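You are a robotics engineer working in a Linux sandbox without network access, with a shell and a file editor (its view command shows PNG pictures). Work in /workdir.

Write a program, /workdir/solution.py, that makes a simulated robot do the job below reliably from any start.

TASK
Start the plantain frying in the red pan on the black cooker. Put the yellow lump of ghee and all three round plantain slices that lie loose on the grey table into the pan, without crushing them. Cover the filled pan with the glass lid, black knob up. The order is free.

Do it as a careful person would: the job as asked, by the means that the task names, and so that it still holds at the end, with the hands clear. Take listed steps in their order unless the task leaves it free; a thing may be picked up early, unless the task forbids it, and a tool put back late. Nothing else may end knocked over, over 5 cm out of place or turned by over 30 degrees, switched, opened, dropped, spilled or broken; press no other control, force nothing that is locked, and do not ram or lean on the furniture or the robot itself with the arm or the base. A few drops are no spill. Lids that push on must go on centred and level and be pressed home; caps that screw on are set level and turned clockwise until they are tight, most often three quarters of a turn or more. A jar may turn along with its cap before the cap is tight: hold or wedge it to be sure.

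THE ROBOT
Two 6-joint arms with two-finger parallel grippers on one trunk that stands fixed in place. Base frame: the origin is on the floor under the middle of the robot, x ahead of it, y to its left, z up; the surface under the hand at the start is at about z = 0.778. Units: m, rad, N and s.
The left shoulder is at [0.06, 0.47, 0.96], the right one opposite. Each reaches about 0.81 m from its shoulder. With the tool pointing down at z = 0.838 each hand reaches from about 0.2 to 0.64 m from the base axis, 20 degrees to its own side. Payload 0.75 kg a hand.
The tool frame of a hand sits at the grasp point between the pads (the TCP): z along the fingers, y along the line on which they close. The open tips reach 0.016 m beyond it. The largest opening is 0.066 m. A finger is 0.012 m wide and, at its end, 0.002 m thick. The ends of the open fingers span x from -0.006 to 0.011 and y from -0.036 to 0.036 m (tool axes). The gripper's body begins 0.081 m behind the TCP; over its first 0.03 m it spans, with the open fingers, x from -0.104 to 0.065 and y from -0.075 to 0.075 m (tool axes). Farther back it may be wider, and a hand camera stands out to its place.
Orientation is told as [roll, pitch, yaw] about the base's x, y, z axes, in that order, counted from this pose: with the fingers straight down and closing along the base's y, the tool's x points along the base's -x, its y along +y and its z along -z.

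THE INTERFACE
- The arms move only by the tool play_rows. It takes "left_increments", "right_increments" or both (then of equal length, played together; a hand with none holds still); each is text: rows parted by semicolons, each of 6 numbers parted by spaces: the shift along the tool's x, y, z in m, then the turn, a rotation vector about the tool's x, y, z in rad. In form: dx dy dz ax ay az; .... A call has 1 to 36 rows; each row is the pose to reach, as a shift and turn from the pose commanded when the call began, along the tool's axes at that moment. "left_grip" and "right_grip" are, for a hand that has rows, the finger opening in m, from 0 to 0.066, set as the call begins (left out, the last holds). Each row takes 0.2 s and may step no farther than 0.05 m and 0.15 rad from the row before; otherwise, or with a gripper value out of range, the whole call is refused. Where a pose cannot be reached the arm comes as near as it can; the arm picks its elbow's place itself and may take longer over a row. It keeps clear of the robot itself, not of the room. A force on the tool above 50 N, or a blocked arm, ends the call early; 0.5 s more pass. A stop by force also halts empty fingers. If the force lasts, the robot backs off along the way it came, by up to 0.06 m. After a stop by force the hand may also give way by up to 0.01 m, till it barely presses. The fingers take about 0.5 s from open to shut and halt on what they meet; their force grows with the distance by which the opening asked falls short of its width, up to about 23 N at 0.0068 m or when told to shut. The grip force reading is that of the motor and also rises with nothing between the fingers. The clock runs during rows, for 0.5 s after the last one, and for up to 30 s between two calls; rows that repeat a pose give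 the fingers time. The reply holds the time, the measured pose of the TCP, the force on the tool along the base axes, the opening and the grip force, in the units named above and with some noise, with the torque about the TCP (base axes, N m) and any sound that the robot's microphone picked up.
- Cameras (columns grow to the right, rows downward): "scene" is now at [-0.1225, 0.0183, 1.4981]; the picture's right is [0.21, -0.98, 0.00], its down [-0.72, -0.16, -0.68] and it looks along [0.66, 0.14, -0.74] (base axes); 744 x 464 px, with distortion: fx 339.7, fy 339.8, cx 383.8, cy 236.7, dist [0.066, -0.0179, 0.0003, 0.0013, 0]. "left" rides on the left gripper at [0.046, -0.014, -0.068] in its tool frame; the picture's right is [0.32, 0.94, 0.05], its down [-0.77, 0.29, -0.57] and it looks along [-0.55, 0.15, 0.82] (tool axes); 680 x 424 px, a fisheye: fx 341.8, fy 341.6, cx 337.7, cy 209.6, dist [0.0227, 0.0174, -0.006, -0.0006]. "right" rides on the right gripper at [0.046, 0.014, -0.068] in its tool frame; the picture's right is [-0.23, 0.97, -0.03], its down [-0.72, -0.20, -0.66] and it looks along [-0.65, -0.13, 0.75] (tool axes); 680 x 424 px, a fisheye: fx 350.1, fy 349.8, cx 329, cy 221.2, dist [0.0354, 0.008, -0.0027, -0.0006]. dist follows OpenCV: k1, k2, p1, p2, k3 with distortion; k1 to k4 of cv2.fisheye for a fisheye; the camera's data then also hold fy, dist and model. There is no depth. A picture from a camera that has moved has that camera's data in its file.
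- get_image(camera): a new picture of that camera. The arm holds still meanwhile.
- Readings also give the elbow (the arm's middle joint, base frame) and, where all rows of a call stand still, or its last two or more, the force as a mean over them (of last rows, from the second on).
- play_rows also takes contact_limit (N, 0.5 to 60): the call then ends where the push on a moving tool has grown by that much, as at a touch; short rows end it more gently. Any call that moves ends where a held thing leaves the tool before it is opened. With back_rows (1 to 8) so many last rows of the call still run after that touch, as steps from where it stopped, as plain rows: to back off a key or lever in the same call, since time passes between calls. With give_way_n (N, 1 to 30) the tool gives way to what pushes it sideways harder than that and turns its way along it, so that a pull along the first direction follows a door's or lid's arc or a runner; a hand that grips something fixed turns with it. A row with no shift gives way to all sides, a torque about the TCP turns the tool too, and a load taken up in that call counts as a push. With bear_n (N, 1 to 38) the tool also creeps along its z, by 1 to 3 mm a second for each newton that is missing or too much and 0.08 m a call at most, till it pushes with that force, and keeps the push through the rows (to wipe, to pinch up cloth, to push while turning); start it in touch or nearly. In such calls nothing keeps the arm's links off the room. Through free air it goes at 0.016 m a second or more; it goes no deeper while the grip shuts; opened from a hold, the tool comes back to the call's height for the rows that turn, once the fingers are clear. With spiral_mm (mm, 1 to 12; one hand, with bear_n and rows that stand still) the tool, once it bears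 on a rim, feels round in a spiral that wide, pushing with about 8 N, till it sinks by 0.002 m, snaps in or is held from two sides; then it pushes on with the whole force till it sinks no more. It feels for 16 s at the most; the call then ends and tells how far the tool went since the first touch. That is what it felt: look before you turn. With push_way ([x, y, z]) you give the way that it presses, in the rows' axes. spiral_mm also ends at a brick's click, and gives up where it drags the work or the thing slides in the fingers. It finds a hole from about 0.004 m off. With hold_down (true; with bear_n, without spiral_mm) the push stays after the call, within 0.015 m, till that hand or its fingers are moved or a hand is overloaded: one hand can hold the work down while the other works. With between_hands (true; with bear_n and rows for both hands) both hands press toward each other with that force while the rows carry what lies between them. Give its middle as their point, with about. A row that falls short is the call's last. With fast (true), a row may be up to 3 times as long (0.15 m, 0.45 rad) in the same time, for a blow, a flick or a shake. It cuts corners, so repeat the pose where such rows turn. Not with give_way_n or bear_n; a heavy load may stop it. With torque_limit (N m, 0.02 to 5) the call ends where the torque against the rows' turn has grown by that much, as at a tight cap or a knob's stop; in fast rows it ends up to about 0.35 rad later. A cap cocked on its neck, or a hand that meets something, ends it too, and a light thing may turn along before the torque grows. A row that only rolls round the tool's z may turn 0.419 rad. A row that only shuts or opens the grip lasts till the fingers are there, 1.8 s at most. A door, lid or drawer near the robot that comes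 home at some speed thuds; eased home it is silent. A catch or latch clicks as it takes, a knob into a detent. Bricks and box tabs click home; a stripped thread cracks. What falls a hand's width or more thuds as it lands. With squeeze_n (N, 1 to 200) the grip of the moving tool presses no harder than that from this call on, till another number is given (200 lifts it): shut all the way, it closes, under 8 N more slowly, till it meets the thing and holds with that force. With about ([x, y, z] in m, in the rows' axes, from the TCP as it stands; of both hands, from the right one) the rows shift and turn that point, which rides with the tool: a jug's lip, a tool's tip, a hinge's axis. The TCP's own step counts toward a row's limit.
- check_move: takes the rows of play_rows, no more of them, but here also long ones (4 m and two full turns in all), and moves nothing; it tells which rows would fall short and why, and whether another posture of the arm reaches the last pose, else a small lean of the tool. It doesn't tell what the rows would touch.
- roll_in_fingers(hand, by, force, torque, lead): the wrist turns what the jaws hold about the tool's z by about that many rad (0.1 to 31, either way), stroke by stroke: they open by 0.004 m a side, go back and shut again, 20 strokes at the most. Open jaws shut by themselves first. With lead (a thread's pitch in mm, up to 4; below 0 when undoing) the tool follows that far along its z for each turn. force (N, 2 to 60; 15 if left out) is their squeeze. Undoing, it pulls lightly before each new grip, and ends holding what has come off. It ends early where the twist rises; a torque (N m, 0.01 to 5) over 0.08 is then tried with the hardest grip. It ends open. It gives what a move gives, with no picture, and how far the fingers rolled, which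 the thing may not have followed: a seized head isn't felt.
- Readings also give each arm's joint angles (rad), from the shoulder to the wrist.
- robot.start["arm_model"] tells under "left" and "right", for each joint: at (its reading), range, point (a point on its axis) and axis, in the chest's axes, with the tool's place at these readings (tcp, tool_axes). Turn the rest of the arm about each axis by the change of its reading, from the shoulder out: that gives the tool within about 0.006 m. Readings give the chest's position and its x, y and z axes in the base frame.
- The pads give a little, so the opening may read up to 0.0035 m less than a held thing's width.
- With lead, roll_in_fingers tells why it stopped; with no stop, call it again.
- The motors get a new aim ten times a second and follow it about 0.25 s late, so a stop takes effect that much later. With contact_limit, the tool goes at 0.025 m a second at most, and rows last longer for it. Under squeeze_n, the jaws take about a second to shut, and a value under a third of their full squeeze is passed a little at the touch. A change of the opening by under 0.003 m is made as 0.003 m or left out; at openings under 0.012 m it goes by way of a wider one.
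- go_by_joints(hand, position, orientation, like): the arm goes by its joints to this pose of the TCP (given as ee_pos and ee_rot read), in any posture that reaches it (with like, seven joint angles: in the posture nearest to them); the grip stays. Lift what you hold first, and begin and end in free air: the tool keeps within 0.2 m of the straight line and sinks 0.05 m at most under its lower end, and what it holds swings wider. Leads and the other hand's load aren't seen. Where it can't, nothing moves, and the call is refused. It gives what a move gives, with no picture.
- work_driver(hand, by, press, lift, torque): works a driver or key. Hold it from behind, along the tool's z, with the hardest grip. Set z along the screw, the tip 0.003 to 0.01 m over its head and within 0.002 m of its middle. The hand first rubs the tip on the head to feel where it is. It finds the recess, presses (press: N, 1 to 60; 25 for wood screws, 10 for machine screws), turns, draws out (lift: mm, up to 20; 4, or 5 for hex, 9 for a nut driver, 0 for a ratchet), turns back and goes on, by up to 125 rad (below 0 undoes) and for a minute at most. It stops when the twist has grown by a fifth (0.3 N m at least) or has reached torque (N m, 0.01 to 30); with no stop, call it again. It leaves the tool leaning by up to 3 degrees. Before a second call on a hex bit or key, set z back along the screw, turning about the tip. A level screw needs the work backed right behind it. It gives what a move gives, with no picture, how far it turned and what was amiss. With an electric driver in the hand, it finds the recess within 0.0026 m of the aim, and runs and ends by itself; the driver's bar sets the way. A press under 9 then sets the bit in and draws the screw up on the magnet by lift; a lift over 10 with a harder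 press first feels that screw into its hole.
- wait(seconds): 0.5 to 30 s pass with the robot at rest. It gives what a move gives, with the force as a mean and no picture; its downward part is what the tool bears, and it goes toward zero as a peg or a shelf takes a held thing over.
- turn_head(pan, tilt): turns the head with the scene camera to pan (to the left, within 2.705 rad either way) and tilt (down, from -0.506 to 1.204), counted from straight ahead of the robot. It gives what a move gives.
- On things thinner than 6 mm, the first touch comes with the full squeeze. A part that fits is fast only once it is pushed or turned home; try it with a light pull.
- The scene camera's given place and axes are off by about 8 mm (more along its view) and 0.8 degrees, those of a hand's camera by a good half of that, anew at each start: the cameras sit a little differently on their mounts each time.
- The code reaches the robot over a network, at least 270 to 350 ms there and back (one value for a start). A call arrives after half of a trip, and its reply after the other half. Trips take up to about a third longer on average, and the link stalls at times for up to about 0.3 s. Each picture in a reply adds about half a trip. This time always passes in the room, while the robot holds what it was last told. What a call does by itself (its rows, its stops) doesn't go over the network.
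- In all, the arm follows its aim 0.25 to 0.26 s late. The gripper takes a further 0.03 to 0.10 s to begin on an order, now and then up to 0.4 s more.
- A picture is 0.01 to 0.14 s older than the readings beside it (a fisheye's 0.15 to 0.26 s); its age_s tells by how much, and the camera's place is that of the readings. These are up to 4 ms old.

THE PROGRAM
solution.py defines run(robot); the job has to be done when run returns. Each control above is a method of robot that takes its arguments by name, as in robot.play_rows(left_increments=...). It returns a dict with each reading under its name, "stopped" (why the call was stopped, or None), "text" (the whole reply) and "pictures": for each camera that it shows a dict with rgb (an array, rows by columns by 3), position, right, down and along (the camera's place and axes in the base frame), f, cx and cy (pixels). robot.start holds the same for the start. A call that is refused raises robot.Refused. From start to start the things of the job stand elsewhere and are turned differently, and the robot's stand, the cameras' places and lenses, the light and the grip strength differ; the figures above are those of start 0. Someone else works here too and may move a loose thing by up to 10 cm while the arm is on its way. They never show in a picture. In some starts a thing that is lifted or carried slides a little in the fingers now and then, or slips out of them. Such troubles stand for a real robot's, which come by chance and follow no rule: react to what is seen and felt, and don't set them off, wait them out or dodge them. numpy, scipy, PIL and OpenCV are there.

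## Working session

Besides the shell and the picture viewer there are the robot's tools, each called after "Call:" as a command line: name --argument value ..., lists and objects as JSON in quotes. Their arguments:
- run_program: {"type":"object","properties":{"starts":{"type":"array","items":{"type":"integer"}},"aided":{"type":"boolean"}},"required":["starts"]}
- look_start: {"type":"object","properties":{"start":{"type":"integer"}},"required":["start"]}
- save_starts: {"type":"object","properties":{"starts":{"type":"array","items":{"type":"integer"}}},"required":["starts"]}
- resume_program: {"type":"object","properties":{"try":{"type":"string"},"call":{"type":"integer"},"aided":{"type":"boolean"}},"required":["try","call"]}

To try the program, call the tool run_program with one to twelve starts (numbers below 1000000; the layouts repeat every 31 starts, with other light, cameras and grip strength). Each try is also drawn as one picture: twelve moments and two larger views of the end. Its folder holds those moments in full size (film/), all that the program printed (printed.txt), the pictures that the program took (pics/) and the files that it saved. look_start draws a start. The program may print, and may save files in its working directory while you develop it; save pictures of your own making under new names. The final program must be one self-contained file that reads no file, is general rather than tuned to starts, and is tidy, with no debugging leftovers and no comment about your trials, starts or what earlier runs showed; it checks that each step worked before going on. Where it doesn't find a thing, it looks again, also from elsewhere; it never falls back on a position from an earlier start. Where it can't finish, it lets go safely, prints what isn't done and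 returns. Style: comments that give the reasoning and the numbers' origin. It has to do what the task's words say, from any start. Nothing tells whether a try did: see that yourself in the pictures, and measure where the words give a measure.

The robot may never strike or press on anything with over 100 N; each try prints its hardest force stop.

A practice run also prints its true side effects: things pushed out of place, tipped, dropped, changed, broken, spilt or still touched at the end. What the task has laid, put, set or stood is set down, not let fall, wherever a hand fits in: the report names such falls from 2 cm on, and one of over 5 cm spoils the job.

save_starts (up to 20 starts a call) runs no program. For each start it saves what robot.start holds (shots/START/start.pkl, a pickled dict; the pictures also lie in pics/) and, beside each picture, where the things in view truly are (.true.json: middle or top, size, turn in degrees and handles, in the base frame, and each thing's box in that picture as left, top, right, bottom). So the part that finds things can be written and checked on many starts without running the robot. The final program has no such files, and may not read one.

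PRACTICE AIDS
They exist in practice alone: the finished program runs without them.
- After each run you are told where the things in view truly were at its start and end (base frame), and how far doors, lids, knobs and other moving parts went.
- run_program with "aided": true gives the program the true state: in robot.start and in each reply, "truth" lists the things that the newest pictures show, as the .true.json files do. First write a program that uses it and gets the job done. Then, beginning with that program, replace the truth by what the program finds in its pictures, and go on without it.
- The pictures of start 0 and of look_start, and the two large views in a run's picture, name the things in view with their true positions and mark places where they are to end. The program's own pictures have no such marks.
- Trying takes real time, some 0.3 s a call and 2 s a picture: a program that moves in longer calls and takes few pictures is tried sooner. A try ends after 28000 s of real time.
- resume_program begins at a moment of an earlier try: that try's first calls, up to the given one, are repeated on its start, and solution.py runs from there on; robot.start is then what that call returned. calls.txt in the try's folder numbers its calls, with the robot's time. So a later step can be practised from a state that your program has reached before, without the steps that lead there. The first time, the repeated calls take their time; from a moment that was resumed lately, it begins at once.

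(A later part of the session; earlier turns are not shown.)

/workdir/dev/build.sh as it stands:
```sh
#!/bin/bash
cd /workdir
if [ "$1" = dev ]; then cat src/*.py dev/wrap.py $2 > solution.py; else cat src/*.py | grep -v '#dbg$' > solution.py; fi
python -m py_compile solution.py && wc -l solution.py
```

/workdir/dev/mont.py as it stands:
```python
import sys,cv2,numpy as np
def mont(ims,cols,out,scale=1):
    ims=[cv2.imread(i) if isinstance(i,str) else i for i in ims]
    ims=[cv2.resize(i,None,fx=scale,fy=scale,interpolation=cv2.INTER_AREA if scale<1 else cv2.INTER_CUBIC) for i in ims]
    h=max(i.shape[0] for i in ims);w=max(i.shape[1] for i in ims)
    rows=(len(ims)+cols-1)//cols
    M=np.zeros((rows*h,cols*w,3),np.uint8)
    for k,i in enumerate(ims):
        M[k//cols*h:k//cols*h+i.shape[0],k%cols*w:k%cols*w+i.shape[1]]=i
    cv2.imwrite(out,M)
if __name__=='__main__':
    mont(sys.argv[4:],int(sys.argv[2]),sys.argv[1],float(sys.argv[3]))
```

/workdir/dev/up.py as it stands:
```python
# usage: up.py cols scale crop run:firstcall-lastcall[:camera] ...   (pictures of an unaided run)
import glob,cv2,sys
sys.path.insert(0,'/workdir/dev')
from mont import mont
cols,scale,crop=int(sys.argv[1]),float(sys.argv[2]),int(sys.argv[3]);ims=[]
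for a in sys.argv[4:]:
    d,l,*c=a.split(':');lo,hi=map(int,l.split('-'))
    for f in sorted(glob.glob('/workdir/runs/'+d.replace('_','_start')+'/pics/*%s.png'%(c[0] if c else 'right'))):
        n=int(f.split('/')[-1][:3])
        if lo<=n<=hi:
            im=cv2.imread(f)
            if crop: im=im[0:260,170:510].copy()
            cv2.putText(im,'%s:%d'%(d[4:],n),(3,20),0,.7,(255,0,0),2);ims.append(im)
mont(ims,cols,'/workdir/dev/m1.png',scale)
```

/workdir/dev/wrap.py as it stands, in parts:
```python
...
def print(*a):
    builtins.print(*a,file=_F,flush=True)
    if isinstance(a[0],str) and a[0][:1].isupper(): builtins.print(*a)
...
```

View /workdir/dev/m1.png

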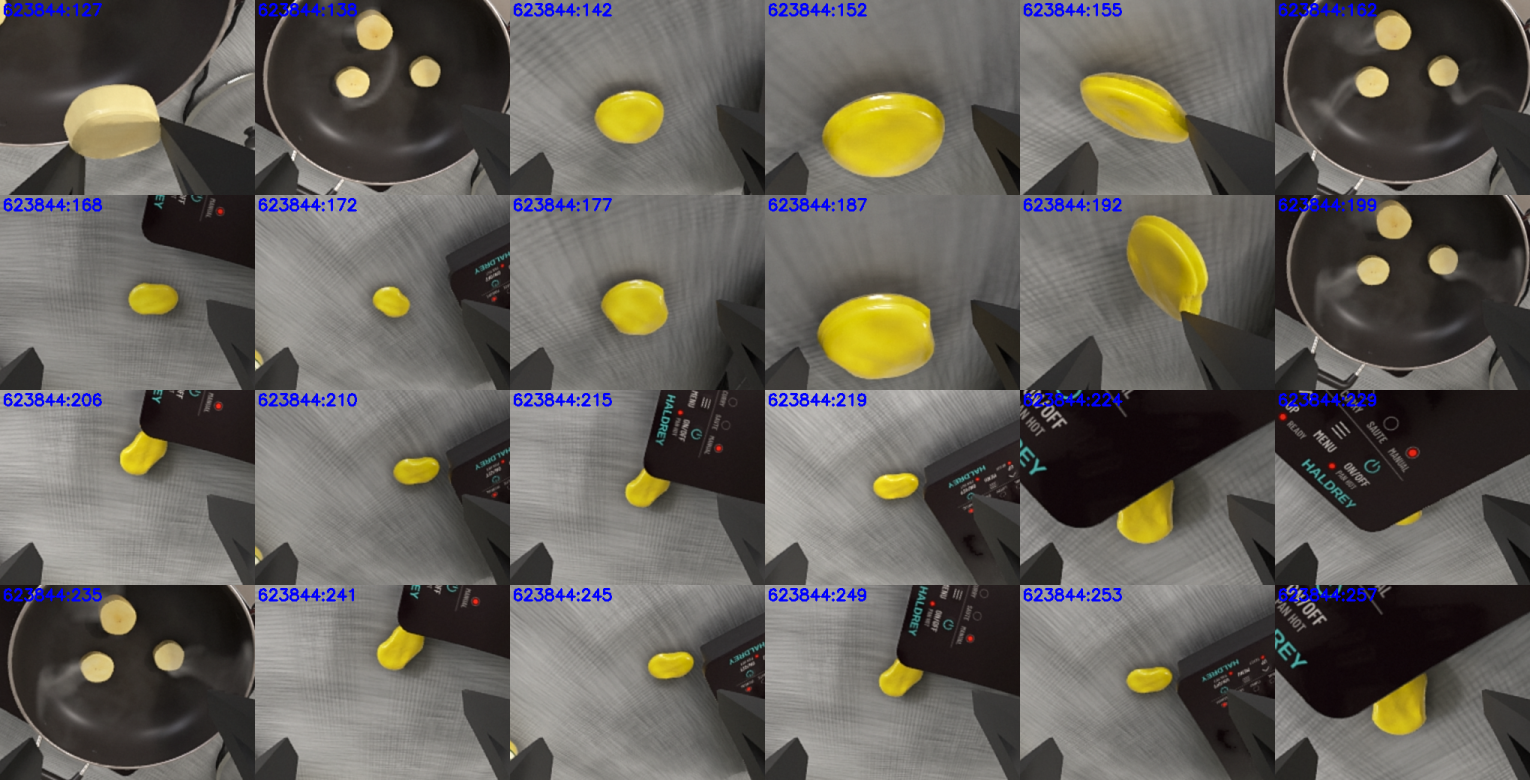

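```bash
cd /workdir && cat dev/g1.py; cat dev/r3.py | head -60; ls runs/031_start623844; cat runs/031_start623844/pics/152_right.json; sed -n 140,158p runs/031_start623844/calls.txt; cat src/30_map.py
```

```text
import sys,re,glob,pickle,numpy as np,cv2
sys.path.insert(0,'/workdir')
from solution import *
O=[];np.set_printoptions(suppress=True)
for d in sorted(glob.glob('runs/01[789]_*')+glob.glob('runs/02[1237-9]_*')+glob.glob('runs/0[3-9]?_*')):
    try: t=open(d+'/trace.txt').read();tips=eval(re.findall(r'tips right (\{.*\})',t)[-1])
    except Exception: continue
    L=pickle.load(open(d+'/log.pkl','rb'))
    for m in re.finditer(r'  width (\S+) ghee (\w+)((?:(?!  width ).)*?)  eased \[([^\]]*)\][^\n]*\n  \[pic (\d+) call (\d+) right\](.*?)(?=  plan |\Z)',t,re.S):
        r=L[int(m.group(6))-1][2];v=View('right',L[int(m.group(6))][2]['pictures']['right'],r);p,a=v.tool
        tr=v.rays([np.median(tips[s],axis=0) for s in (1,-1)])
        c=p+a@[.008,0,.016];exp=unit(v.rays_to(c+np.outer([.035,-.035],a[:,1])).sum(0));got=unit(tr.sum(0))
        v.axes=v.axes@turn(np.cross(got,exp));e=np.array(m.group(4).split(),float)
        ah=np.cross(a[:,1],UP);ideal=c+.001*ah+.005*UP;px=v.pixels(v.rays_to(ideal));Y=yellowness(v)
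        P=[np.argwhere(q)[:,::-1] for q in patches(cv2.morphologyEx((Y>.085).astype(np.uint8),cv2.MORPH_OPEN,np.ones((31,31),np.uint8)),2000)]
        if not P: continue
        q=min(P,key=lambda q:np.linalg.norm(q.mean(0)-px));ray=v.axes@v.rays(q.mean(0))[0];sight=unit(ideal-v.origin)
        off=v.origin+ray*np.linalg.norm(ideal-v.origin)-ideal;perp=unit(np.cross(sight,a[:,1]));rest=m.group(7).split('filling')[0]
        op=re.findall(r'share (\S+) opening (\S+)',rest);F=re.findall(r'w 0.0[1-5]\d* (\S+) q',rest)
        out='MISS' if 'missed' in rest else 'SLIP' if float(op[-1][0])<.5 else ''
        short=float(re.findall(r'plan swing \S+ lean \S+ (?:short (\S+))?',t[:m.start()])[-1] or 0)
        lean=np.arcsin(-a[2,0]);plan=short+.002-.008*np.sin(lean)+.005*np.cos(lean)
        O.append((d[5:].replace('start','')+':'+m.group(5),m.group(2)=='True',lean,1e3*off@perp,1e3*((plan-e@ah-.001)*ah+(.001-e[2])*UP)@perp,1e3*off@a[:,1],1e3*e[2],1e3*float(m.group(1)),1e3*float(op[-1][1]),np.median(np.array(F,float)) if F else 0,out))
pickle.dump(O,open('dev/g1.pkl','wb'))
for g in (False,True):
    S=[o for o in O if o[1]==g];A=np.array([o[2:10] for o in S]);print('ghee',g,len(S),'lean ahead expected side z width opening force');print(' mean',A.mean(0).round(1),'sd',A.std(0).round(1),'diff',(A[:,1]-A[:,2]).mean().round(1),(A[:,1]-A[:,2]).std().round(1))
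    print(' pct ahead',np.percentile(A[:,1],[0,5,25,50,75,95,100]).round(1))
    for o in S:
        if o[-1]: print('  ',o[0],np.round(o[2:10],1),o[-1])

    for o in sorted(S,key=lambda o:o[3])[:6]+sorted(S,key=lambda o:o[3])[-3:]: print('   ',o[0],np.round(o[2:10],1),o[-1])
exec(open('/workdir/dev/r2.py').read().split('def plan')[0])
# plan view of the head's picture in the cooker's frame, to get the table's edges
L=pickle.load(open('/workdir/runs/029_start12/log.pkl','rb'))
r=[r for n,k,r in L if n=='get_image' and k['camera']=='scene'][0];v=View('scene',r['pictures']['scene'],None)
ck=[t for t in L[0][2]['truth'] if t['name']=='induction cooker'][0];yaw=np.radians(ck['yaw']);c=flat(ck['centre'])+ck['foot_top_z'][0]*UP
g=level_grid(c,1.0,.0025,yaw);im=np.clip(v.sample(v.rgb,g)[::-1,::-1,::-1]*200,0,255).astype(np.uint8).copy()
for i in range(0,801,40): cv2.circle(im,(400,i),2,(0,0,255),-1);cv2.circle(im,(i,400),2,(0,0,255),-1)
table,refs,G=pickle.load(open('/workdir/dev/r1_029_12.pkl','rb'))
a=np.vstack([G[i][1][1]['pic']['rgb'][:400,:,::-1] for i in (3,1)])
cv2.imwrite('/workdir/dev/m1.png',np.hstack([im[:800],a]))
calls.txt
film
film.png
pics
printed.txt
solution.py
{"position": [0.5982, -0.2873, 0.827], "right": [-0.8956, 0.4221, 0.1404], "down": [0.2783, 0.2854, 0.9171], "along": [0.3472, 0.8604, -0.3731], "f": 349.4, "cx": 324.5, "cy": 207.0, "fy": 349.2, "dist": [0.0157, -0.0044, -0.003, -0.0007], "model": "fisheye", "age_s": 0.197}140 221.3 s play_rows
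141 221.6 s get_image
142 223.1 s play_rows
143 226.0 s play_rows
144 227.0 s play_rows
145 227.3 s get_image
146 228.9 s play_rows
147 230.9 s play_rows
148 233.1 s play_rows
149 233.5 s get_image
150 235.4 s play_rows
151 236.7 s play_rows
152 237.7 s play_rows
153 238.8 s play_rows
154 239.8 s play_rows
155 240.8 s play_rows
156 241.9 s play_rows
157 243.2 s play_rows
158 243.6 s get_image
# ---------------------------------------------------------------- the map

class Touch:
    """The moment at which a hand's fingertips rest on the table; the map takes it like a view."""

    def __init__(self, hand, reading):
        self.camera = hand
        self.tool = self.told = read_pose(reading, hand)
        self.opening = reading[hand + "_gripper_width"]


class Map:
    """Least-squares estimate of the things' places and of the cameras' and arms' errors."""

    PIXEL = 0.003       # the angle of one pixel, taken as the error of a sighting

    def __init__(self, arms):
        self.arms = arms
        self.value, self.prior = {}, {}
        self.sightings = {}                 # view: [(kind, landmark, rays)]
        self.latest = {}                    # hand: its newest view in the map
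        # A camera's error is a turn and a shift, of the sizes that the robot's data state.
        self.add("scene", np.zeros(6), [0.012] * 3 + [0.008, 0.008, 0.012])
        for hand in arms:
            self.add((hand, "mount"), np.zeros(6), [0.008] * 3 + [0.005] * 3)
            # An arm's error is an offset of each joint, largest in the wrist, and a sag.
            self.add((hand, "arm"), np.zeros(9), [0.02] * 3 + [0.045] * 3 + [0.003, 0.003, 0.006])
        self.add("table", [TABLE_Z], [0.04])

    def add(self, name, value, spread):
        self.value[name] = np.array(value, float)
        self.prior[name] = np.array(value, float), np.array(spread, float)

    def landmark(self, place, height, height_spread, extra=0.0, extra_spread=1.0):
        """A new landmark: x, y, its height over the table and a radius or a direction."""
        name = len(self.value)
        self.add(name, [place[0], place[1], height, extra], [0.1, 0.1, height_spread, extra_spread])
        return name

    @property
    def table(self):
        return self.value["table"][0]

    def where(self, landmark):
        return self.value[landmark][:3] + self.table * UP

    def extra(self, landmark):
        return self.value[landmark][3]

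    def arm_error(self, hand, twists, view=None):
        """Turn and shift from the read pose of the TCP to its true pose."""
        offsets = self.value[hand, "arm"]
        error = twists @ (offsets[:6] + self.value.get(view, 0.0))
        return turn(error[:3]), error[3:] + offsets[6:]

    def place(self, view):
        """Put a view's camera where the map now holds it to have been."""
        origin, axes = view.told
        if view.camera == "scene":
            error = self.value["scene"]
            view.origin, view.axes = origin + axes @ error[3:], axes @ turn(error[:3])
            return
        position, tool = view.tool
        if not hasattr(view, "twists"):
            view.twists = self.arms[view.camera].twists(position, tool)
        twist, shift = self.arm_error(view.camera, view.twists, view)
        mount = self.value[view.camera, "mount"]
        view.true_tool = position + shift, twist @ tool
        view.origin = position + shift + twist @ (origin - position + tool @ mount[3:])
        view.axes = twist @ axes @ turn(mount[:3])

    def note(self, view, kind, landmark, rays):
        if view not in self.sightings and view.camera != "scene":
            # The joints' play makes each posture's error a little different.
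            self.add(view, np.zeros(6), [0.0015] * 3 + [0.008, 0.006, 0.008])
            self.latest[view.camera] = view
        self.sightings.setdefault(view, []).append((kind, landmark, rays))

    def misfits(self, view):
        """For each sighting of a view, how far it is from the map, in standard errors."""
        self.place(view)
        misfits = []
        for kind, landmark, rays in self.sightings[view]:
            if kind == "point":
                misfit = (view.rays_to(self.where(landmark)) - rays) / self.PIXEL
                misfit /= np.hypot(1, 0.001 / self.PIXEL    # a lump's middle is vague by 1 mm
                                   / np.linalg.norm(self.where(landmark) - view.origin))
            elif kind == "width":
                distance = np.linalg.norm(self.where(landmark) - view.origin)
                misfit = np.array([self.extra(landmark) / distance - rays]) / (2 * self.PIXEL)
            elif kind in ("tips", "touch"):
                position, tool = view.true_tool
                ends = np.array([finger_outline(side, view.opening)[:4] for side in (1, -1)])
                ends = position + ends @ tool.T
                misfit = ((view.rays_to(ends[:, 0]) - rays).ravel() / self.PIXEL if kind == "tips"
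                          else np.array([ends[..., 2].min() - self.table]) / 0.0007)
            else:
                middle, extra = self.where(landmark), self.extra(landmark)
                places = view.on_level(rays, middle[2])
                if kind == "ring":
                    off = np.linalg.norm(places - middle, axis=1) - extra
                else:
                    off = (places - middle) @ heading(extra - (kind == "right edge") * np.pi / 2)
                # Neighbouring places on a curve err alike; ten of them count as one.
                misfit = off / np.linalg.norm(places - view.origin, axis=1) / self.PIXEL / 10 ** 0.5
            misfits.append(misfit)
        return misfits

    def solve(self, tolerances=(20, 6, 3)):
        """Gauss-Newton steps that give less and less weight to sightings that don't fit."""
        ends = np.cumsum([len(value) for value in self.value.values()])
        slots = {name: np.arange(end - len(value), end)
                 for (name, value), end in zip(self.value.items(), ends)}
        mean, spread = (np.concatenate([prior[i] for prior in self.prior.values()]) for i in (0, 1))
        for tolerance in tolerances:
            normal = np.diag(spread ** -2.0)
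            gradient = (np.concatenate(list(self.value.values())) - mean) / spread ** 2
            for view, sightings in self.sightings.items():
                names = ["scene"] if view.camera == "scene" else [
                    (view.camera, "arm"), (view.camera, "mount"), view]
                names += dict.fromkeys(["table"] + [s[1] for s in sightings if s[1] is not None])
                misfits = self.misfits(view)
                weight = np.concatenate([np.full(len(m), 1 / (1 + m @ m / tolerance ** 2))
                                         for m in misfits])
                misfit, slopes = np.concatenate(misfits), []
                for name in names:
                    for i in range(len(self.value[name])):
                        self.value[name][i] += 1e-5
                        slopes.append((np.concatenate(self.misfits(view)) - misfit) / 1e-5)
                        self.value[name][i] -= 1e-5
                slopes, used = np.array(slopes), np.concatenate([slots[name] for name in names])
                normal[np.ix_(used, used)] += slopes * weight @ slopes.T
                gradient[used] += slopes * weight @ misfit
            step = np.linalg.solve(normal, gradient)
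            for name, slot in slots.items():
                self.value[name] -= step[slot]
        for view in self.sightings:
            self.place(view)
```

```bash
cd /workdir; python dev/g1.py 2>&1 | cut -c1-150; python - <<'E'
import pickle,numpy as np
np.set_printoptions(suppress=True,linewidth=200)
for o in pickle.load(open('/workdir/dev/g1.pkl','rb')):
    if o[1]: print(o[0],np.round(o[2:10],1),o[-1])
E
```

```text
ghee False 128 lean ahead expected side z width opening force
 mean [ 0.6 -2.   0.5 -1.3  0.8 39.  34.6  2.4] sd [0.2 3.3 1.9 3.7 0.9 2.  9.7 2.9] diff -2.5 2.9
 pct ahead [-10.3  -5.2  -3.4  -2.1  -1.1   1.4  25.1]
   018_16:16 [ 0.8 -3.4 -1.6 -1.6  1.6 41.6 35.3  1.1] MISS
   019_10:27 [ 0.5 -8.3 -5.5  1.1  6.4 36.6  0.   0. ] SLIP
   027_26:18 [ 0.5 -3.9 -1.5  1.   1.6 41.6 34.2  0.2] SLIP
   027_65:18 [ 0.8 -2.1  0.2 -0.5  0.4 41.6 34.1  0.4] MISS
    017_47:71 [  0.9 -10.3   0.2   5.5   0.6  36.1  66.    0.1] 
    017_47:31 [ 0.8 -9.2 -2.4 -7.6  3.1 37.6 66.   0. ] 
    017_47:63 [ 0.9 -8.5 -0.8 -6.8  1.5 37.4 66.   0. ] 
    019_10:27 [ 0.5 -8.3 -5.5  1.1  6.4 36.6  0.   0. ] SLIP
    017_10:25 [ 0.6 -7.2 -3.4 -1.6  3.5 37.  31.2  2. ] 
    029_78:9 [ 0.6 -6.6 -1.8 -1.6  1.4 40.2 33.7  1.7] 
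    022_24:11 [ 0.1  4.4  7.1 -1.7  0.1 37.7 34.1  2.6] 
    028_29:11 [ 0.1  4.7  7.4 -0.8 -0.2 37.8 34.   2.6] 
    017_47:85 [  1.   25.1  -0.6 -25.4   1.5  35.7  66.    0. ] 
ghee True 42 lean ahead expected side z width opening force
 mean [ 0.8 -2.5 -0.4  1.3  1.1 43.7 35.8  0.2] sd [ 0.1  2.8  1.1  3.3  1.   4.2 11.3  0.2] diff -2.0 2.6
 pct ahead [-11.9  -5.4  -3.7  -2.6  -1.4   0.6   7.3]
   017_11:32 [ 0.8 -1.5 -0.4 -1.6  0.8 42.6 36.   0. ] MISS
   017_47:79 [  0.9 -11.9  -2.6  10.    3.5  42.1  66.    0. ] SLIP
   018_45:44 [ 0.9 -1.7  0.1 -2.1  0.8 50.8 43.7  0.1] MISS
   019_14:44 [ 0.9  0.6 -1.2  4.8  2.5 46.7 38.   0. ] MISS
   019_47:44 [ 0.9 -2.5 -0.4 -0.3  1.1 51.9 45.2  0.1] MISS
   023_78:44 [ 0.9 -4.4 -0.2 -1.3  0.8 47.8 39.1  0. ] MISS
   027_107:51 [ 0.9  4.3 -2.3 -3.3  2.8 36.6 27.4  0.1] SLIP
   029_12:32 [ 0.9 -3.5  0.2  3.6  0.3 42.7 36.1  0.6] MISS
    017_47:79 [  0.9 -11.9  -2.6  10.    3.5  42.1  66.    0. ] SLIP
    027_65:40 [ 0.9 -5.6 -2.8  6.7  3.7 42.8 35.2  0.3] 
    017_9:32 [ 0.8 -5.5 -2.4 -0.2  2.5 42.2 33.6  0.1] 
    019_47:52 [ 0.9 -4.9 -1.   7.8  2.5 48.4 39.4  0.3] 
    027_30:32 [ 0.8 -4.7 -1.4  5.6  2.1 42.3 33.3  0.2] 
    017_12:32 [ 0.8 -4.7 -1.5  2.4  1.8 43.2 35.5  0.1] 
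    019_14:44 [ 0.9  0.6 -1.2  4.8  2.5 46.7 38.   0. ] MISS
    027_107:51 [ 0.9  4.3 -2.3 -3.3  2.8 36.6 27.4  0.1] SLIP
    027_107:61 [ 0.9  7.3  0.   2.4  0.4 31.9 22.5  0.8] 
017_10:32 [ 0.6 -1.   0.6  0.   0.2 42.1 33.8  0.2] 
017_11:32 [ 0.8 -1.5 -0.4 -1.6  0.8 42.6 36.   0. ] MISS
017_11:40 [ 0.7 -1.5 -0.4  1.9  0.6 41.  33.   0.1] 
017_12:32 [ 0.8 -4.7 -1.5  2.4  1.8 43.2 35.5  0.1] 
017_17:37 [ 0.8 -1.4 -1.2  2.   1.3 42.8 33.8  0.1] 
017_34:37 [ 0.8 -2.   0.4 -1.   0.4 43.  34.7  0.4] 
017_47:79 [  0.9 -11.9  -2.6  10.    3.5  42.1  66.    0. ] SLIP
017_54:30 [ 0.8 -3.5 -0.1  4.9  0.4 43.4 36.3  0.2] 
017_59:31 [ 0.8  0.5  1.1  4.1 -0.1 43.5 65.9  0.1] 
017_59:39 [ 0.8  0.5  0.2  0.9  0.  39.6 65.9  0.1] 
017_59:46 [ 0.8 -2.1  0.6  1.2 -0.1 36.9 29.2  0.2] 
017_9:32 [ 0.8 -5.5 -2.4 -0.2  2.5 42.2 33.6  0.1] 
018_45:44 [ 0.9 -1.7  0.1 -2.1  0.8 50.8 43.7  0.1] MISS
018_45:52 [ 0.9 -1.3  0.1 -1.8  0.7 51.1 43.1  0.3] 
019_10:47 [ 0.6 -3.4 -2.4  4.   3.  42.   1.4  0.1] 
019_12:35 [ 0.7 -1.   0.5 -2.4  0.3 42.9  8.5  0. ] 
019_14:44 [ 0.9  0.6 -1.2  4.8  2.5 46.7 38.   0. ] MISS
019_16:46 [ 0.9 -3.9  0.  -4.2  0.4 49.7 40.5  0.2] 
019_47:44 [ 0.9 -2.5 -0.4 -0.3  1.1 51.9 45.2  0.1] MISS
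019_47:52 [ 0.9 -4.9 -1.   7.8  2.5 48.4 39.4  0.3] 
021_76:44 [ 0.9 -3.7 -2.3 -1.   2.8 52.6 36.8  0.3] 
022_24:32 [ 0.5 -1.8  0.4 -0.7  2.1 42.4 33.2  0.2] 
022_78:51 [ 0.9 -3.5 -0.7 -2.2  1.  53.  39.4  0.4] 
023_78:44 [ 0.9 -4.4 -0.2 -1.3  0.8 47.8 39.1  0. ] MISS
023_78:52 [ 0.9 -4.  -0.3 -5.6  0.8 44.1 35.   0.2] 
027_107:51 [ 0.9  4.3 -2.3 -3.3  2.8 36.6 27.4  0.1] SLIP
027_107:61 [ 0.9  7.3  0.   2.4  0.4 31.9 22.5  0.8] 
027_18:30 [ 0.9 -1.3  0.6  2.2  0.2 43.2 33.6  0.3] 
027_25:32 [ 0.6 -3.7 -0.5  3.9  0.6 42.6 33.   0.2] 
027_26:60 [ 0.9 -2.   0.1  3.1  0.4 41.3 32.   0.2] 
027_27:32 [ 0.5 -2.3 -0.4 -0.1  1.3 41.7 33.3  0.2] 
027_29:32 [ 0.4 -0.5  2.5 -1.7  0.2 41.3 32.9  0.2] 
027_30:32 [ 0.8 -4.7 -1.4  5.6  2.1 42.3 33.3  0.2] 
027_65:40 [ 0.9 -5.6 -2.8  6.7  3.7 42.8 35.2  0.3] 
027_90:37 [ 0.9 -3.  -0.6 -0.4  0.7 44.4 33.2  0.2] 
029_12:32 [ 0.9 -3.5  0.2  3.6  0.3 42.7 36.1  0.6] MISS
029_12:40 [ 0.8 -3.3  0.1  1.5  0.4 41.1 32.6  0.3] 
029_26:32 [ 1.  -2.7  0.4  4.5  0.5 42.5 34.2  0.4] 
029_4:34 [ 0.9 -4.6 -1.2  4.3  1.6 41.8 33.5  0.2] 
029_7:32 [ 0.6 -1.8  0.4  1.4  0.2 42.7 33.5  0.3] 
029_78:44 [ 0.9 -3.7  0.  -1.8  0.4 48.5 36.7  0.4] 
029_9:32 [ 0.8 -2.6  0.2  2.8  0.  42.3 34.7  0.4] 
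```

```bash
cd /workdir && cat > dev/g3.py <<'E'
# ghee grips of unaided runs: hover, before closing, after lift
import sys,glob,json,numpy as np,cv2
sys.path.insert(0,'/workdir/dev')
from mont import mont
ims=[]
for d in sorted(glob.glob('/workdir/runs/%s_start*'%sys.argv[1])):
    if len(sys.argv)>2 and d.split('start')[-1] not in sys.argv[2:]: continue
    F=sorted(glob.glob(d+'/pics/*right.png'));J=[json.load(open(f[:-3]+'json')) for f in F]
    for i,(f,j) in enumerate(zip(F,J)):
        im=cv2.imread(f).astype(float);c=im[60:260,200:500];y=((c[...,1]+c[...,2])/2-c[...,0])/np.maximum((c[...,1]+c[...,2])/2,60)
        if ((y>.7)&(c[...,1]>.6*c[...,2])).sum()>5000 and 0<i<len(F)-1 and J[i-1]['position'][2]>j['position'][2]+.03 and j['position'][2]<.88:
            lean=np.radians(49.1)+np.arcsin(j['along'][2]/.9925)
            print(d[-12:],f[-13:-10],'lean %.2f az %.2f dz %.3f'%(lean,np.arctan2(j['along'][1],j['along'][0]),J[i+1]['position'][2]-j['position'][2]))
            for g in (f,F[i+1]):
                im=cv2.imread(g)[40:250,180:510];im=np.clip(im*(150/np.median(im)),0,255).astype(np.uint8);cv2.putText(im,d.split('start')[-1]+':'+g[-13:-10],(3,20),0,.6,(255,0,0),2);ims.append(im)
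mont(ims,6,'/workdir/dev/m1.png',.78)
E
python dev/g3.py 031
```

```text
_start170138 158 lean 0.58 az 1.19 dz 0.035
_start328301 152 lean 0.75 az 1.13 dz 0.017
_start554199 165 lean 0.78 az 1.20 dz 0.037
_start623844 152 lean 0.47 az 1.19 dz 0.016
_start623844 187 lean 0.42 az 1.42 dz 0.038
_start977084 135 lean 0.42 az -0.11 dz -0.041
_start977084 145 lean 0.44 az -0.09 dz 0.033
```

View /workdir/dev/m1.png

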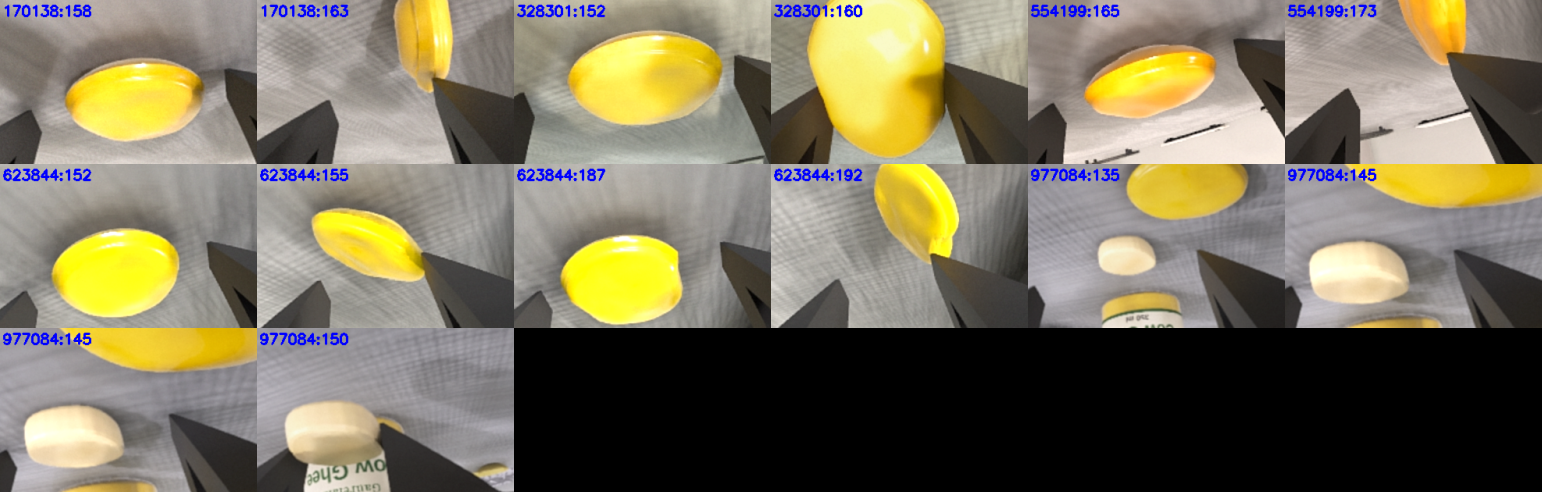

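```bash
cd /workdir && python - <<'E'
import glob
for s,pics in ((623844,(152,155,187,192)),(170138,(158,163)),(554199,(165,173)),(977084,())):
    d='runs/031_start%d'%s
    F=sorted(f for f in glob.glob(d+'/pics/*.png') if not f.split('/')[-1].startswith('000'))
    C=[l.split() for l in open(d+'/calls.txt')];G=[c for c in C if c[3]=='get_image']
    print(s,len(F),len(G),open(d+'/printed.txt').read())
    for f,g in zip(F,G):
        if int(f.split('/')[-1][:3]) in pics: print(f,g,[c[1] for c in C[int(g[0]):int(g[0])+9]])
E
python dev/up.py 7 0.62 1 031_977084:170-275
```

```text
623844 99 99 Looking again: the fingers missed a piece of food.
Looking again: the right arm halted: stopped in row 5 (right hand): the held thing left the tool; the commanded pose is now the measured one.
Looking again: the fingers missed a piece of food.
Looking again: a piece of food is no longer where it was.
Looking again: a piece of food is no longer where it was.
Looking again: a piece of food is no longer where it was.
Looking again: a piece of food is no longer where it was.
Looking again: a piece of food is no longer where it was.
Looking again: a piece of food is no longer where it was.
Looking again: a piece of food is no longer where it was.
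Not done: 1 of the 4 pieces were not seen in the pan.
Not done: the pan is not covered.

runs/031_start623844/pics/152_right.png ['126', '194.1', 's', 'get_image'] ['198.1', '200.8', '201.1', '202.5', '203.6', '205.8', '207.2', '210.3', '210.6']
runs/031_start623844/pics/155_right.png ['129', '201.1', 's', 'get_image'] ['202.5', '203.6', '205.8', '207.2', '210.3', '210.6', '215.0', '216.0', '216.4']
runs/031_start623844/pics/187_right.png ['158', '243.6', 's', 'get_image'] ['247.0', '248.8', '250.8', '252.9', '253.2', '254.6', '255.7', '257.7', '259.2']
runs/031_start623844/pics/192_right.png ['163', '253.2', 's', 'get_image'] ['254.6', '255.7', '257.7', '259.2', '262.2', '262.6', '267.0', '268.0', '268.4']
170138 52 52 Looking again: the right arm halted: stopped in row 1 (right hand): the held thing left the tool; the commanded pose is now the measured one.
Looking again: the fingers missed a piece of food.

runs/031_start170138/pics/158_right.png ['132', '199.5', 's', 'get_image'] ['203.4', '205.4', '207.4', '207.8', '209.2', '210.2', '212.3', '213.8', '216.8']
runs/031_start170138/pics/163_right.png ['136', '207.8', 's', 'get_image'] ['209.2', '210.2', '212.3', '213.8', '216.8', '217.1', '219.9', '222.2', '223.4']
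554199 46 46 Looking again: the right arm halted: stopped in row 4 (right hand): the held thing left the tool; the commanded pose is now the measured one.
Looking again: the fingers missed a piece of food.

runs/031_start554199/pics/165_right.png ['137', '217.3', 's', 'get_image'] ['223.3', '224.6', '225.7', '227.6', '229.7', '231.8', '232.2', '233.7', '234.8']
runs/031_start554199/pics/173_right.png ['144', '232.2', 's', 'get_image'] ['233.7', '234.8', '236.9', '238.3', '241.6', '242.0', '244.9', '247.0', '248.5']
977084 57 57 Looking again: the fingers missed a piece of food.
```

View /workdir/dev/m1.png

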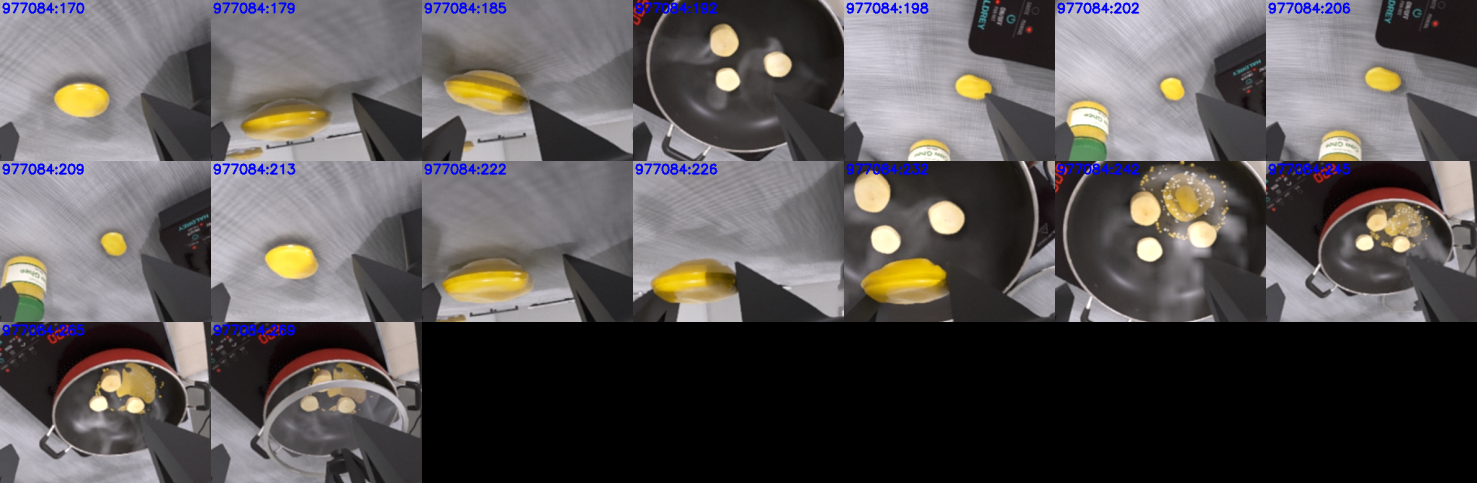

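```bash
cd /workdir; cat > dev/exp1.py <<'E'
import numpy as np
from scipy.spatial.transform import Rotation
DOWN=np.diag([-1.,1,-1])
STEPS=[(0.046,3.2),(0.039,1.8),(0.035,1.8),(0.031,1.8)]
def run(robot):
    r=robot.start;z0=r['right_ee_pos'][2] if 'right_ee_pos' in r else None
    def show(tag,r):
        print(tag,r['right_gripper_width'],r['right_grasp_force'],r['right_ee_pos'],r['stopped']);robot.get_image(camera='right')
    for w,f in STEPS:
        r=robot.play_rows(right_increments='0 0 0 0 0 0',right_grip=w,squeeze_n=f);show('grip %.3f'%w,r)
    A=Rotation.from_euler('xyz',r['right_ee_rot']).as_matrix()@DOWN
    for h in (0.03,0.03):
        up=np.array([0,0,h])@A
        r=robot.play_rows(right_increments=';'.join('%.5f %.5f %.5f 0 0 0'%tuple(up*(.5-.5*np.cos(t))) for t in np.linspace(0,np.pi,7)[1:]));show('lift',r)
    show('wait',robot.wait(seconds=10))
E
cp dev/exp1.py solution.py
```

```text
(no output)
```

Call:
resume_program --try "031_start623844" --call 126 --aided true

```text
start 623844: the program ran to its end; ended at 219 s after 14 calls; force stops 0; side effects: ghee is still touched; picture: runs/032_start623844/film.png
truly, at the start (base frame, m): ghee lump middle [0.621, -0.208, 0.786]; red kadai pan middle [0.397, 0.009, 0.883], turned -179.0 degrees; plantain slice middle [0.618, -0.288, 0.783]; plantain slice middle [0.593, -0.358, 0.784]; plantain slice middle [0.676, -0.249, 0.783]; glass pan lid middle [0.409, 0.425, 0.808], turned -154.0 degrees; lock key middle [0.298, -0.19, 0.837], slid to -0.0 (shut 0.0, open 0.001); timer key middle [0.323, -0.192, 0.837], slid to -0.0 (shut 0.0, open 0.001); down key middle [0.346, -0.193, 0.837], slid to -0.0 (shut 0.0, open 0.001); induction cooker middle [0.405, -0.039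, 0.808], turned -2.0 degrees; up key middle [0.46, -0.198, 0.837], slid to -0.0 (shut 0.0, open 0.001); menu key middle [0.484, -0.199, 0.837], slid to -0.0 (shut 0.0, open 0.001); power key middle [0.51, -0.2, 0.837], slid to -0.0 (shut 0.0, open 0.001); induction cooker cord middle [0.434, 0.419, 0.804]
truly, at the end (base frame, m): ghee lump middle [0.621, -0.211, 0.829]; red kadai pan middle [0.397, 0.009, 0.883], turned -179.0 degrees; plantain slice middle [0.432, -0.015, 0.847]; plantain slice middle [0.371, -0.035, 0.848]; plantain slice middle [0.371, 0.042, 0.847]; glass pan lid middle [0.409, 0.425, 0.808], turned -154.0 degrees; power key middle [0.51, -0.2, 0.837], slid to -0.0 (shut 0.0, open 0.001); menu key middle [0.484, -0.199, 0.837], slid to -0.0 (shut 0.0, open 0.001); up key middle [0.46, -0.198, 0.837], slid to -0.0 (shut 0.0, open 0.001); ghee jar middle [0.85, -0.269, 0.824], turned -76.0 degrees; lid middle [0.85, -0.269, 0.867], turned -76.0 degrees; cashew bowl middle [0.766, -0.415, 0.798], turned -130.0 degrees; induction cooker middle [0.405, -0.039, 0.808], turned -2.0 degrees; cashew middle [0.781, -0.427, 0.786], turned -18.0 degrees; down key middle [0.346, -0.193, 0.837], slid to -0.0 (shut 0.0, open 0.001); spoon rest middle [0.589, -0.49, 0.792], turned 152.0 degrees
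truly, parts that move: lock key slides from 0 (shut) to 1 (open) mm: -0 at the start, -0 to -0 on the way, -0 at the end; timer key slides from 0 (shut) to 1 (open) mm: -0 at the start, -0 to -0 on the way, -0 at the end; down key slides from 0 (shut) to 1 (open) mm: -0 at the start, -0 to -0 on the way, -0 at the end; up key slides from 0 (shut) to 1 (open) mm: -0 at the start, -0 to -0 on the way, -0 at the end; menu key slides from 0 (shut) to 1 (open) mm: -0 at the start, -0 to -0 on the way, -0 at the end; power key slides from 0 (shut) to 1 (open) mm: -0 at the start, -0 to -0 on the way, -0 at the end; socket switch turns from -8 (shut) to 8 (open) degrees: 8 at the start, 8 to 8 on the way, 8 at the end
grip 0.046 0.0466 0.1 [0.6249, -0.2092, 0.801] None
grip 0.039 0.0376 0.1 [0.6249, -0.2094, 0.8009] None
grip 0.035 0.033 0.3 [0.6251, -0.2094, 0.8009] None
grip 0.031 0.0304 0.5 [0.6254, -0.2098, 0.8007] None
lift 0.0303 0.0 [0.6209, -0.2112, 0.8143] None
lift 0.0303 0.8 [0.622, -0.211, 0.8435] None
wait 0.0303 0.3 [0.622, -0.211, 0.8435] None
```

```bash
cd /workdir; ls runs/032_start623844/pics | grep png | tr '\n' ' '; python dev/up.py 4 1.1 1 032_623844:0-999
```

```text
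154_right.png 156_right.png 158_right.png 160_right.png 162_right.png 165_right.png 167_right.png 170_right.png 
```

View /workdir/dev/m1.png

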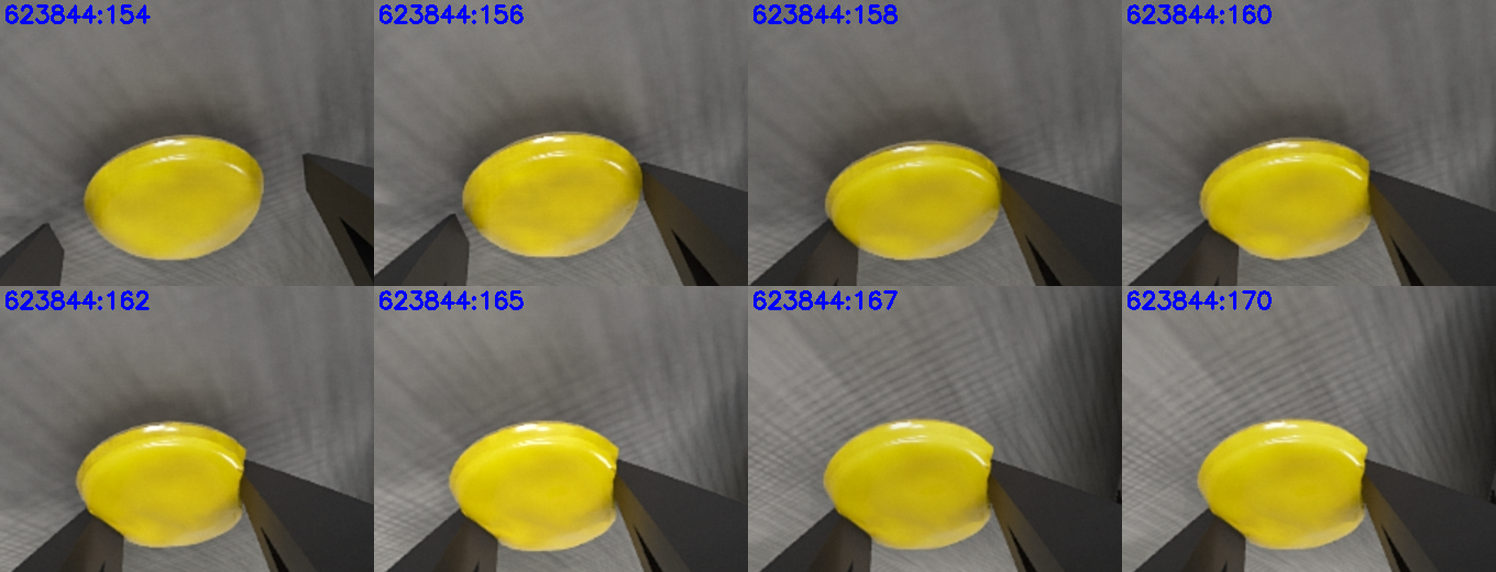

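```bash
cd /workdir; sed -i 's/^STEPS=.*/STEPS=[(0.031,1.8),(0.031,3.2),(0.031,4.5),(0.031,4.5)]/; s/show(.grip %.3f.%w,r)$/show("grip",r)\n        if r["right_gripper_width"]<w+.002: break/' dev/exp1.py && cp dev/exp1.py solution.py && cat solution.py | sed -n 4,13p
```

```text
STEPS=[(0.031,1.8),(0.031,3.2),(0.031,4.5),(0.031,4.5)]
def run(robot):
    r=robot.start;z0=r['right_ee_pos'][2] if 'right_ee_pos' in r else None
    def show(tag,r):
        print(tag,r['right_gripper_width'],r['right_grasp_force'],r['right_ee_pos'],r['stopped']);robot.get_image(camera='right')
    for w,f in STEPS:
        r=robot.play_rows(right_increments='0 0 0 0 0 0',right_grip=w,squeeze_n=f);show("grip",r)
        if r["right_gripper_width"]<w+.002: break
    A=Rotation.from_euler('xyz',r['right_ee_rot']).as_matrix()@DOWN
    for h in (0.03,0.03):
```

Call:
resume_program --try "031_start170138" --call 132 --aided true

```text
start 170138: the program ran to its end; ended at 220 s after 8 calls; force stops 0; side effects: ghee is still touched; picture: runs/033_start170138/film.png
truly, at the start (base frame, m): ghee lump middle [0.603, -0.141, 0.785]; red kadai pan middle [0.359, 0.03, 0.882], turned 3.0 degrees; plantain slice middle [0.606, -0.221, 0.781]; plantain slice middle [0.586, -0.293, 0.783]; plantain slice middle [0.661, -0.178, 0.781]; glass pan lid middle [0.372, 0.455, 0.807], turned 138.0 degrees; lock key middle [0.279, -0.147, 0.835], slid to -0.0 (shut 0.0, open 0.001); timer key middle [0.304, -0.146, 0.835], slid to -0.0 (shut 0.0, open 0.001); down key middle [0.327, -0.146, 0.835], slid to -0.0 (shut 0.0, open 0.001); up key middle [0.441, -0.142, 0.835], slid to -0.0 (shut 0.0, open 0.001); induction cooker middle [0.375, 0.012, 0.806], turned 2.0 degrees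; menu key middle [0.465, -0.141, 0.835], slid to -0.0 (shut 0.0, open 0.001); power key middle [0.491, -0.141, 0.835], slid to -0.0 (shut 0.0, open 0.001); induction cooker cord middle [0.403, 0.477, 0.797]
truly, at the end (base frame, m): ghee lump middle [0.603, -0.143, 0.822]; red kadai pan middle [0.359, 0.03, 0.882], turned 3.0 degrees; plantain slice middle [0.336, 0.062, 0.845]; plantain slice middle [0.358, -0.019, 0.847]; plantain slice middle [0.399, 0.028, 0.845]; glass pan lid middle [0.372, 0.455, 0.807], turned 138.0 degrees; power key middle [0.491, -0.141, 0.835], slid to -0.0 (shut 0.0, open 0.001); menu key middle [0.465, -0.141, 0.835], slid to -0.0 (shut 0.0, open 0.001); up key middle [0.441, -0.142, 0.835], slid to -0.0 (shut 0.0, open 0.001); ghee jar middle [0.798, -0.195, 0.822], turned -138.0 degrees; lid middle [0.798, -0.195, 0.865], turned -138.0 degrees; cashew bowl middle [0.785, -0.327, 0.796], turned -51.0 degrees; spoon rest middle [0.603, -0.407, 0.79], turned 164.0 degrees; induction cooker middle [0.375, 0.012, 0.806], turned 2.0 degrees; down key middle [0.327, -0.146, 0.835], slid to -0.0 (shut 0.0, open 0.001); timer key middle [0.304, -0.146, 0.835], slid to -0.0 (shut 0.0, open 0.001)
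truly, parts that move: lock key slides from 0 (shut) to 1 (open) mm: -0 at the start, -0 to -0 on the way, -0 at the end; timer key slides from 0 (shut) to 1 (open) mm: -0 at the start, -0 to -0 on the way, -0 at the end; down key slides from 0 (shut) to 1 (open) mm: -0 at the start, -0 to -0 on the way, -0 at the end; up key slides from 0 (shut) to 1 (open) mm: -0 at the start, -0 to -0 on the way, -0 at the end; menu key slides from 0 (shut) to 1 (open) mm: -0 at the start, -0 to -0 on the way, -0 at the end; power key slides from 0 (shut) to 1 (open) mm: -0 at the start, -0 to -0 on the way, -0 at the end
grip 0.031 1.3 [0.6062, -0.1415, 0.7933] stopped in row 1 (right hand): the held thing left the tool; the commanded pose is now the measured one
lift 0.0307 0.3 [0.603, -0.1426, 0.8053] None
lift 0.0307 0.7 [0.602, -0.143, 0.8303] None
wait 0.0307 0.3 [0.602, -0.143, 0.8304] None
```

Call:
resume_program --try "031_start554199" --call 137 --aided true

```text
start 554199: the program ran to its end; ended at 245 s after 12 calls; force stops 0; side effects: ghee is still touched; picture: runs/034_start554199/film.png
truly, at the start (base frame, m): ghee lump middle [0.649, -0.175, 0.785]; red kadai pan middle [0.407, -0.015, 0.882], turned 97.0 degrees; plantain slice middle [0.653, -0.255, 0.782]; plantain slice middle [0.634, -0.327, 0.783]; plantain slice middle [0.708, -0.21, 0.782]; glass pan lid middle [0.474, 0.448, 0.807], turned -6.0 degrees; lock key middle [0.325, -0.186, 0.836], slid to -0.0 (shut 0.0, open 0.001); timer key middle [0.35, -0.185, 0.836], slid to -0.0 (shut 0.0, open 0.001); down key middle [0.373, -0.184, 0.836], slid to -0.0 (shut 0.0, open 0.001); induction cooker middle [0.419, -0.026, 0.806], turned 3.0 degrees; up key middle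 [0.487, -0.179, 0.836], slid to -0.0 (shut 0.0, open 0.001)
truly, at the end (base frame, m): ghee lump middle [0.649, -0.178, 0.827]; red kadai pan middle [0.407, -0.015, 0.882], turned 97.0 degrees; plantain slice middle [0.448, -0.014, 0.846]; plantain slice middle [0.398, -0.062, 0.847]; plantain slice middle [0.403, 0.028, 0.846]; glass pan lid middle [0.474, 0.448, 0.807], turned -6.0 degrees; power key middle [0.537, -0.177, 0.836], slid to -0.0 (shut 0.0, open 0.001); cashew bowl middle [0.822, -0.388, 0.797], turned -59.0 degrees; induction cooker middle [0.419, -0.026, 0.806], turned 3.0 degrees; down key middle [0.373, -0.184, 0.836], slid to -0.0 (shut 0.0, open 0.001); spoon rest middle [0.663, -0.464, 0.791], turned -176.0 degrees; timer key middle [0.35, -0.185, 0.836], slid to -0.0 (shut 0.0, open 0.001); ghee jar middle [0.942, -0.246, 0.827], turned -55.0 degrees; lid middle [0.942, -0.246, 0.874], turned -55.0 degrees; lock key middle [0.325, -0.186, 0.836], slid to -0.0 (shut 0.0, open 0.001); yellow spoon middle [0.993, -0.096, 0.783], turned 84.0 degrees
truly, parts that move: lock key slides from 0 (shut) to 1 (open) mm: -0 at the start, -0 to -0 on the way, -0 at the end; timer key slides from 0 (shut) to 1 (open) mm: -0 at the start, -0 to -0 on the way, -0 at the end; down key slides from 0 (shut) to 1 (open) mm: -0 at the start, -0 to -0 on the way, -0 at the end; up key slides from 0 (shut) to 1 (open) mm: -0 at the start, -0 to -0 on the way, -0 at the end; socket switch turns from -8 (shut) to 8 (open) degrees: 8 at the start, 8 to 8 on the way, 8 at the end; power key slides from 0 (shut) to 1 (open) mm: -0 at the start, -0 to -0 on the way, -0 at the end
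grip 0.0467 1.9 [0.6527, -0.1778, 0.7942] None
grip 0.0467 2.0 [0.6527, -0.1778, 0.7942] None
grip 0.0301 1.0 [0.6541, -0.1783, 0.7952] None
lift 0.0299 0.4 [0.6519, -0.1789, 0.8097] None
lift 0.0299 0.7 [0.6499, -0.1792, 0.8363] None
wait 0.0299 0.0 [0.65, -0.1792, 0.8364] None
```

```bash
cd /workdir; dev/build.sh; python dev/up.py 6 0.75 1 033_170138:0-999 034_554199:0-999
```

```text
1683 solution.py
```

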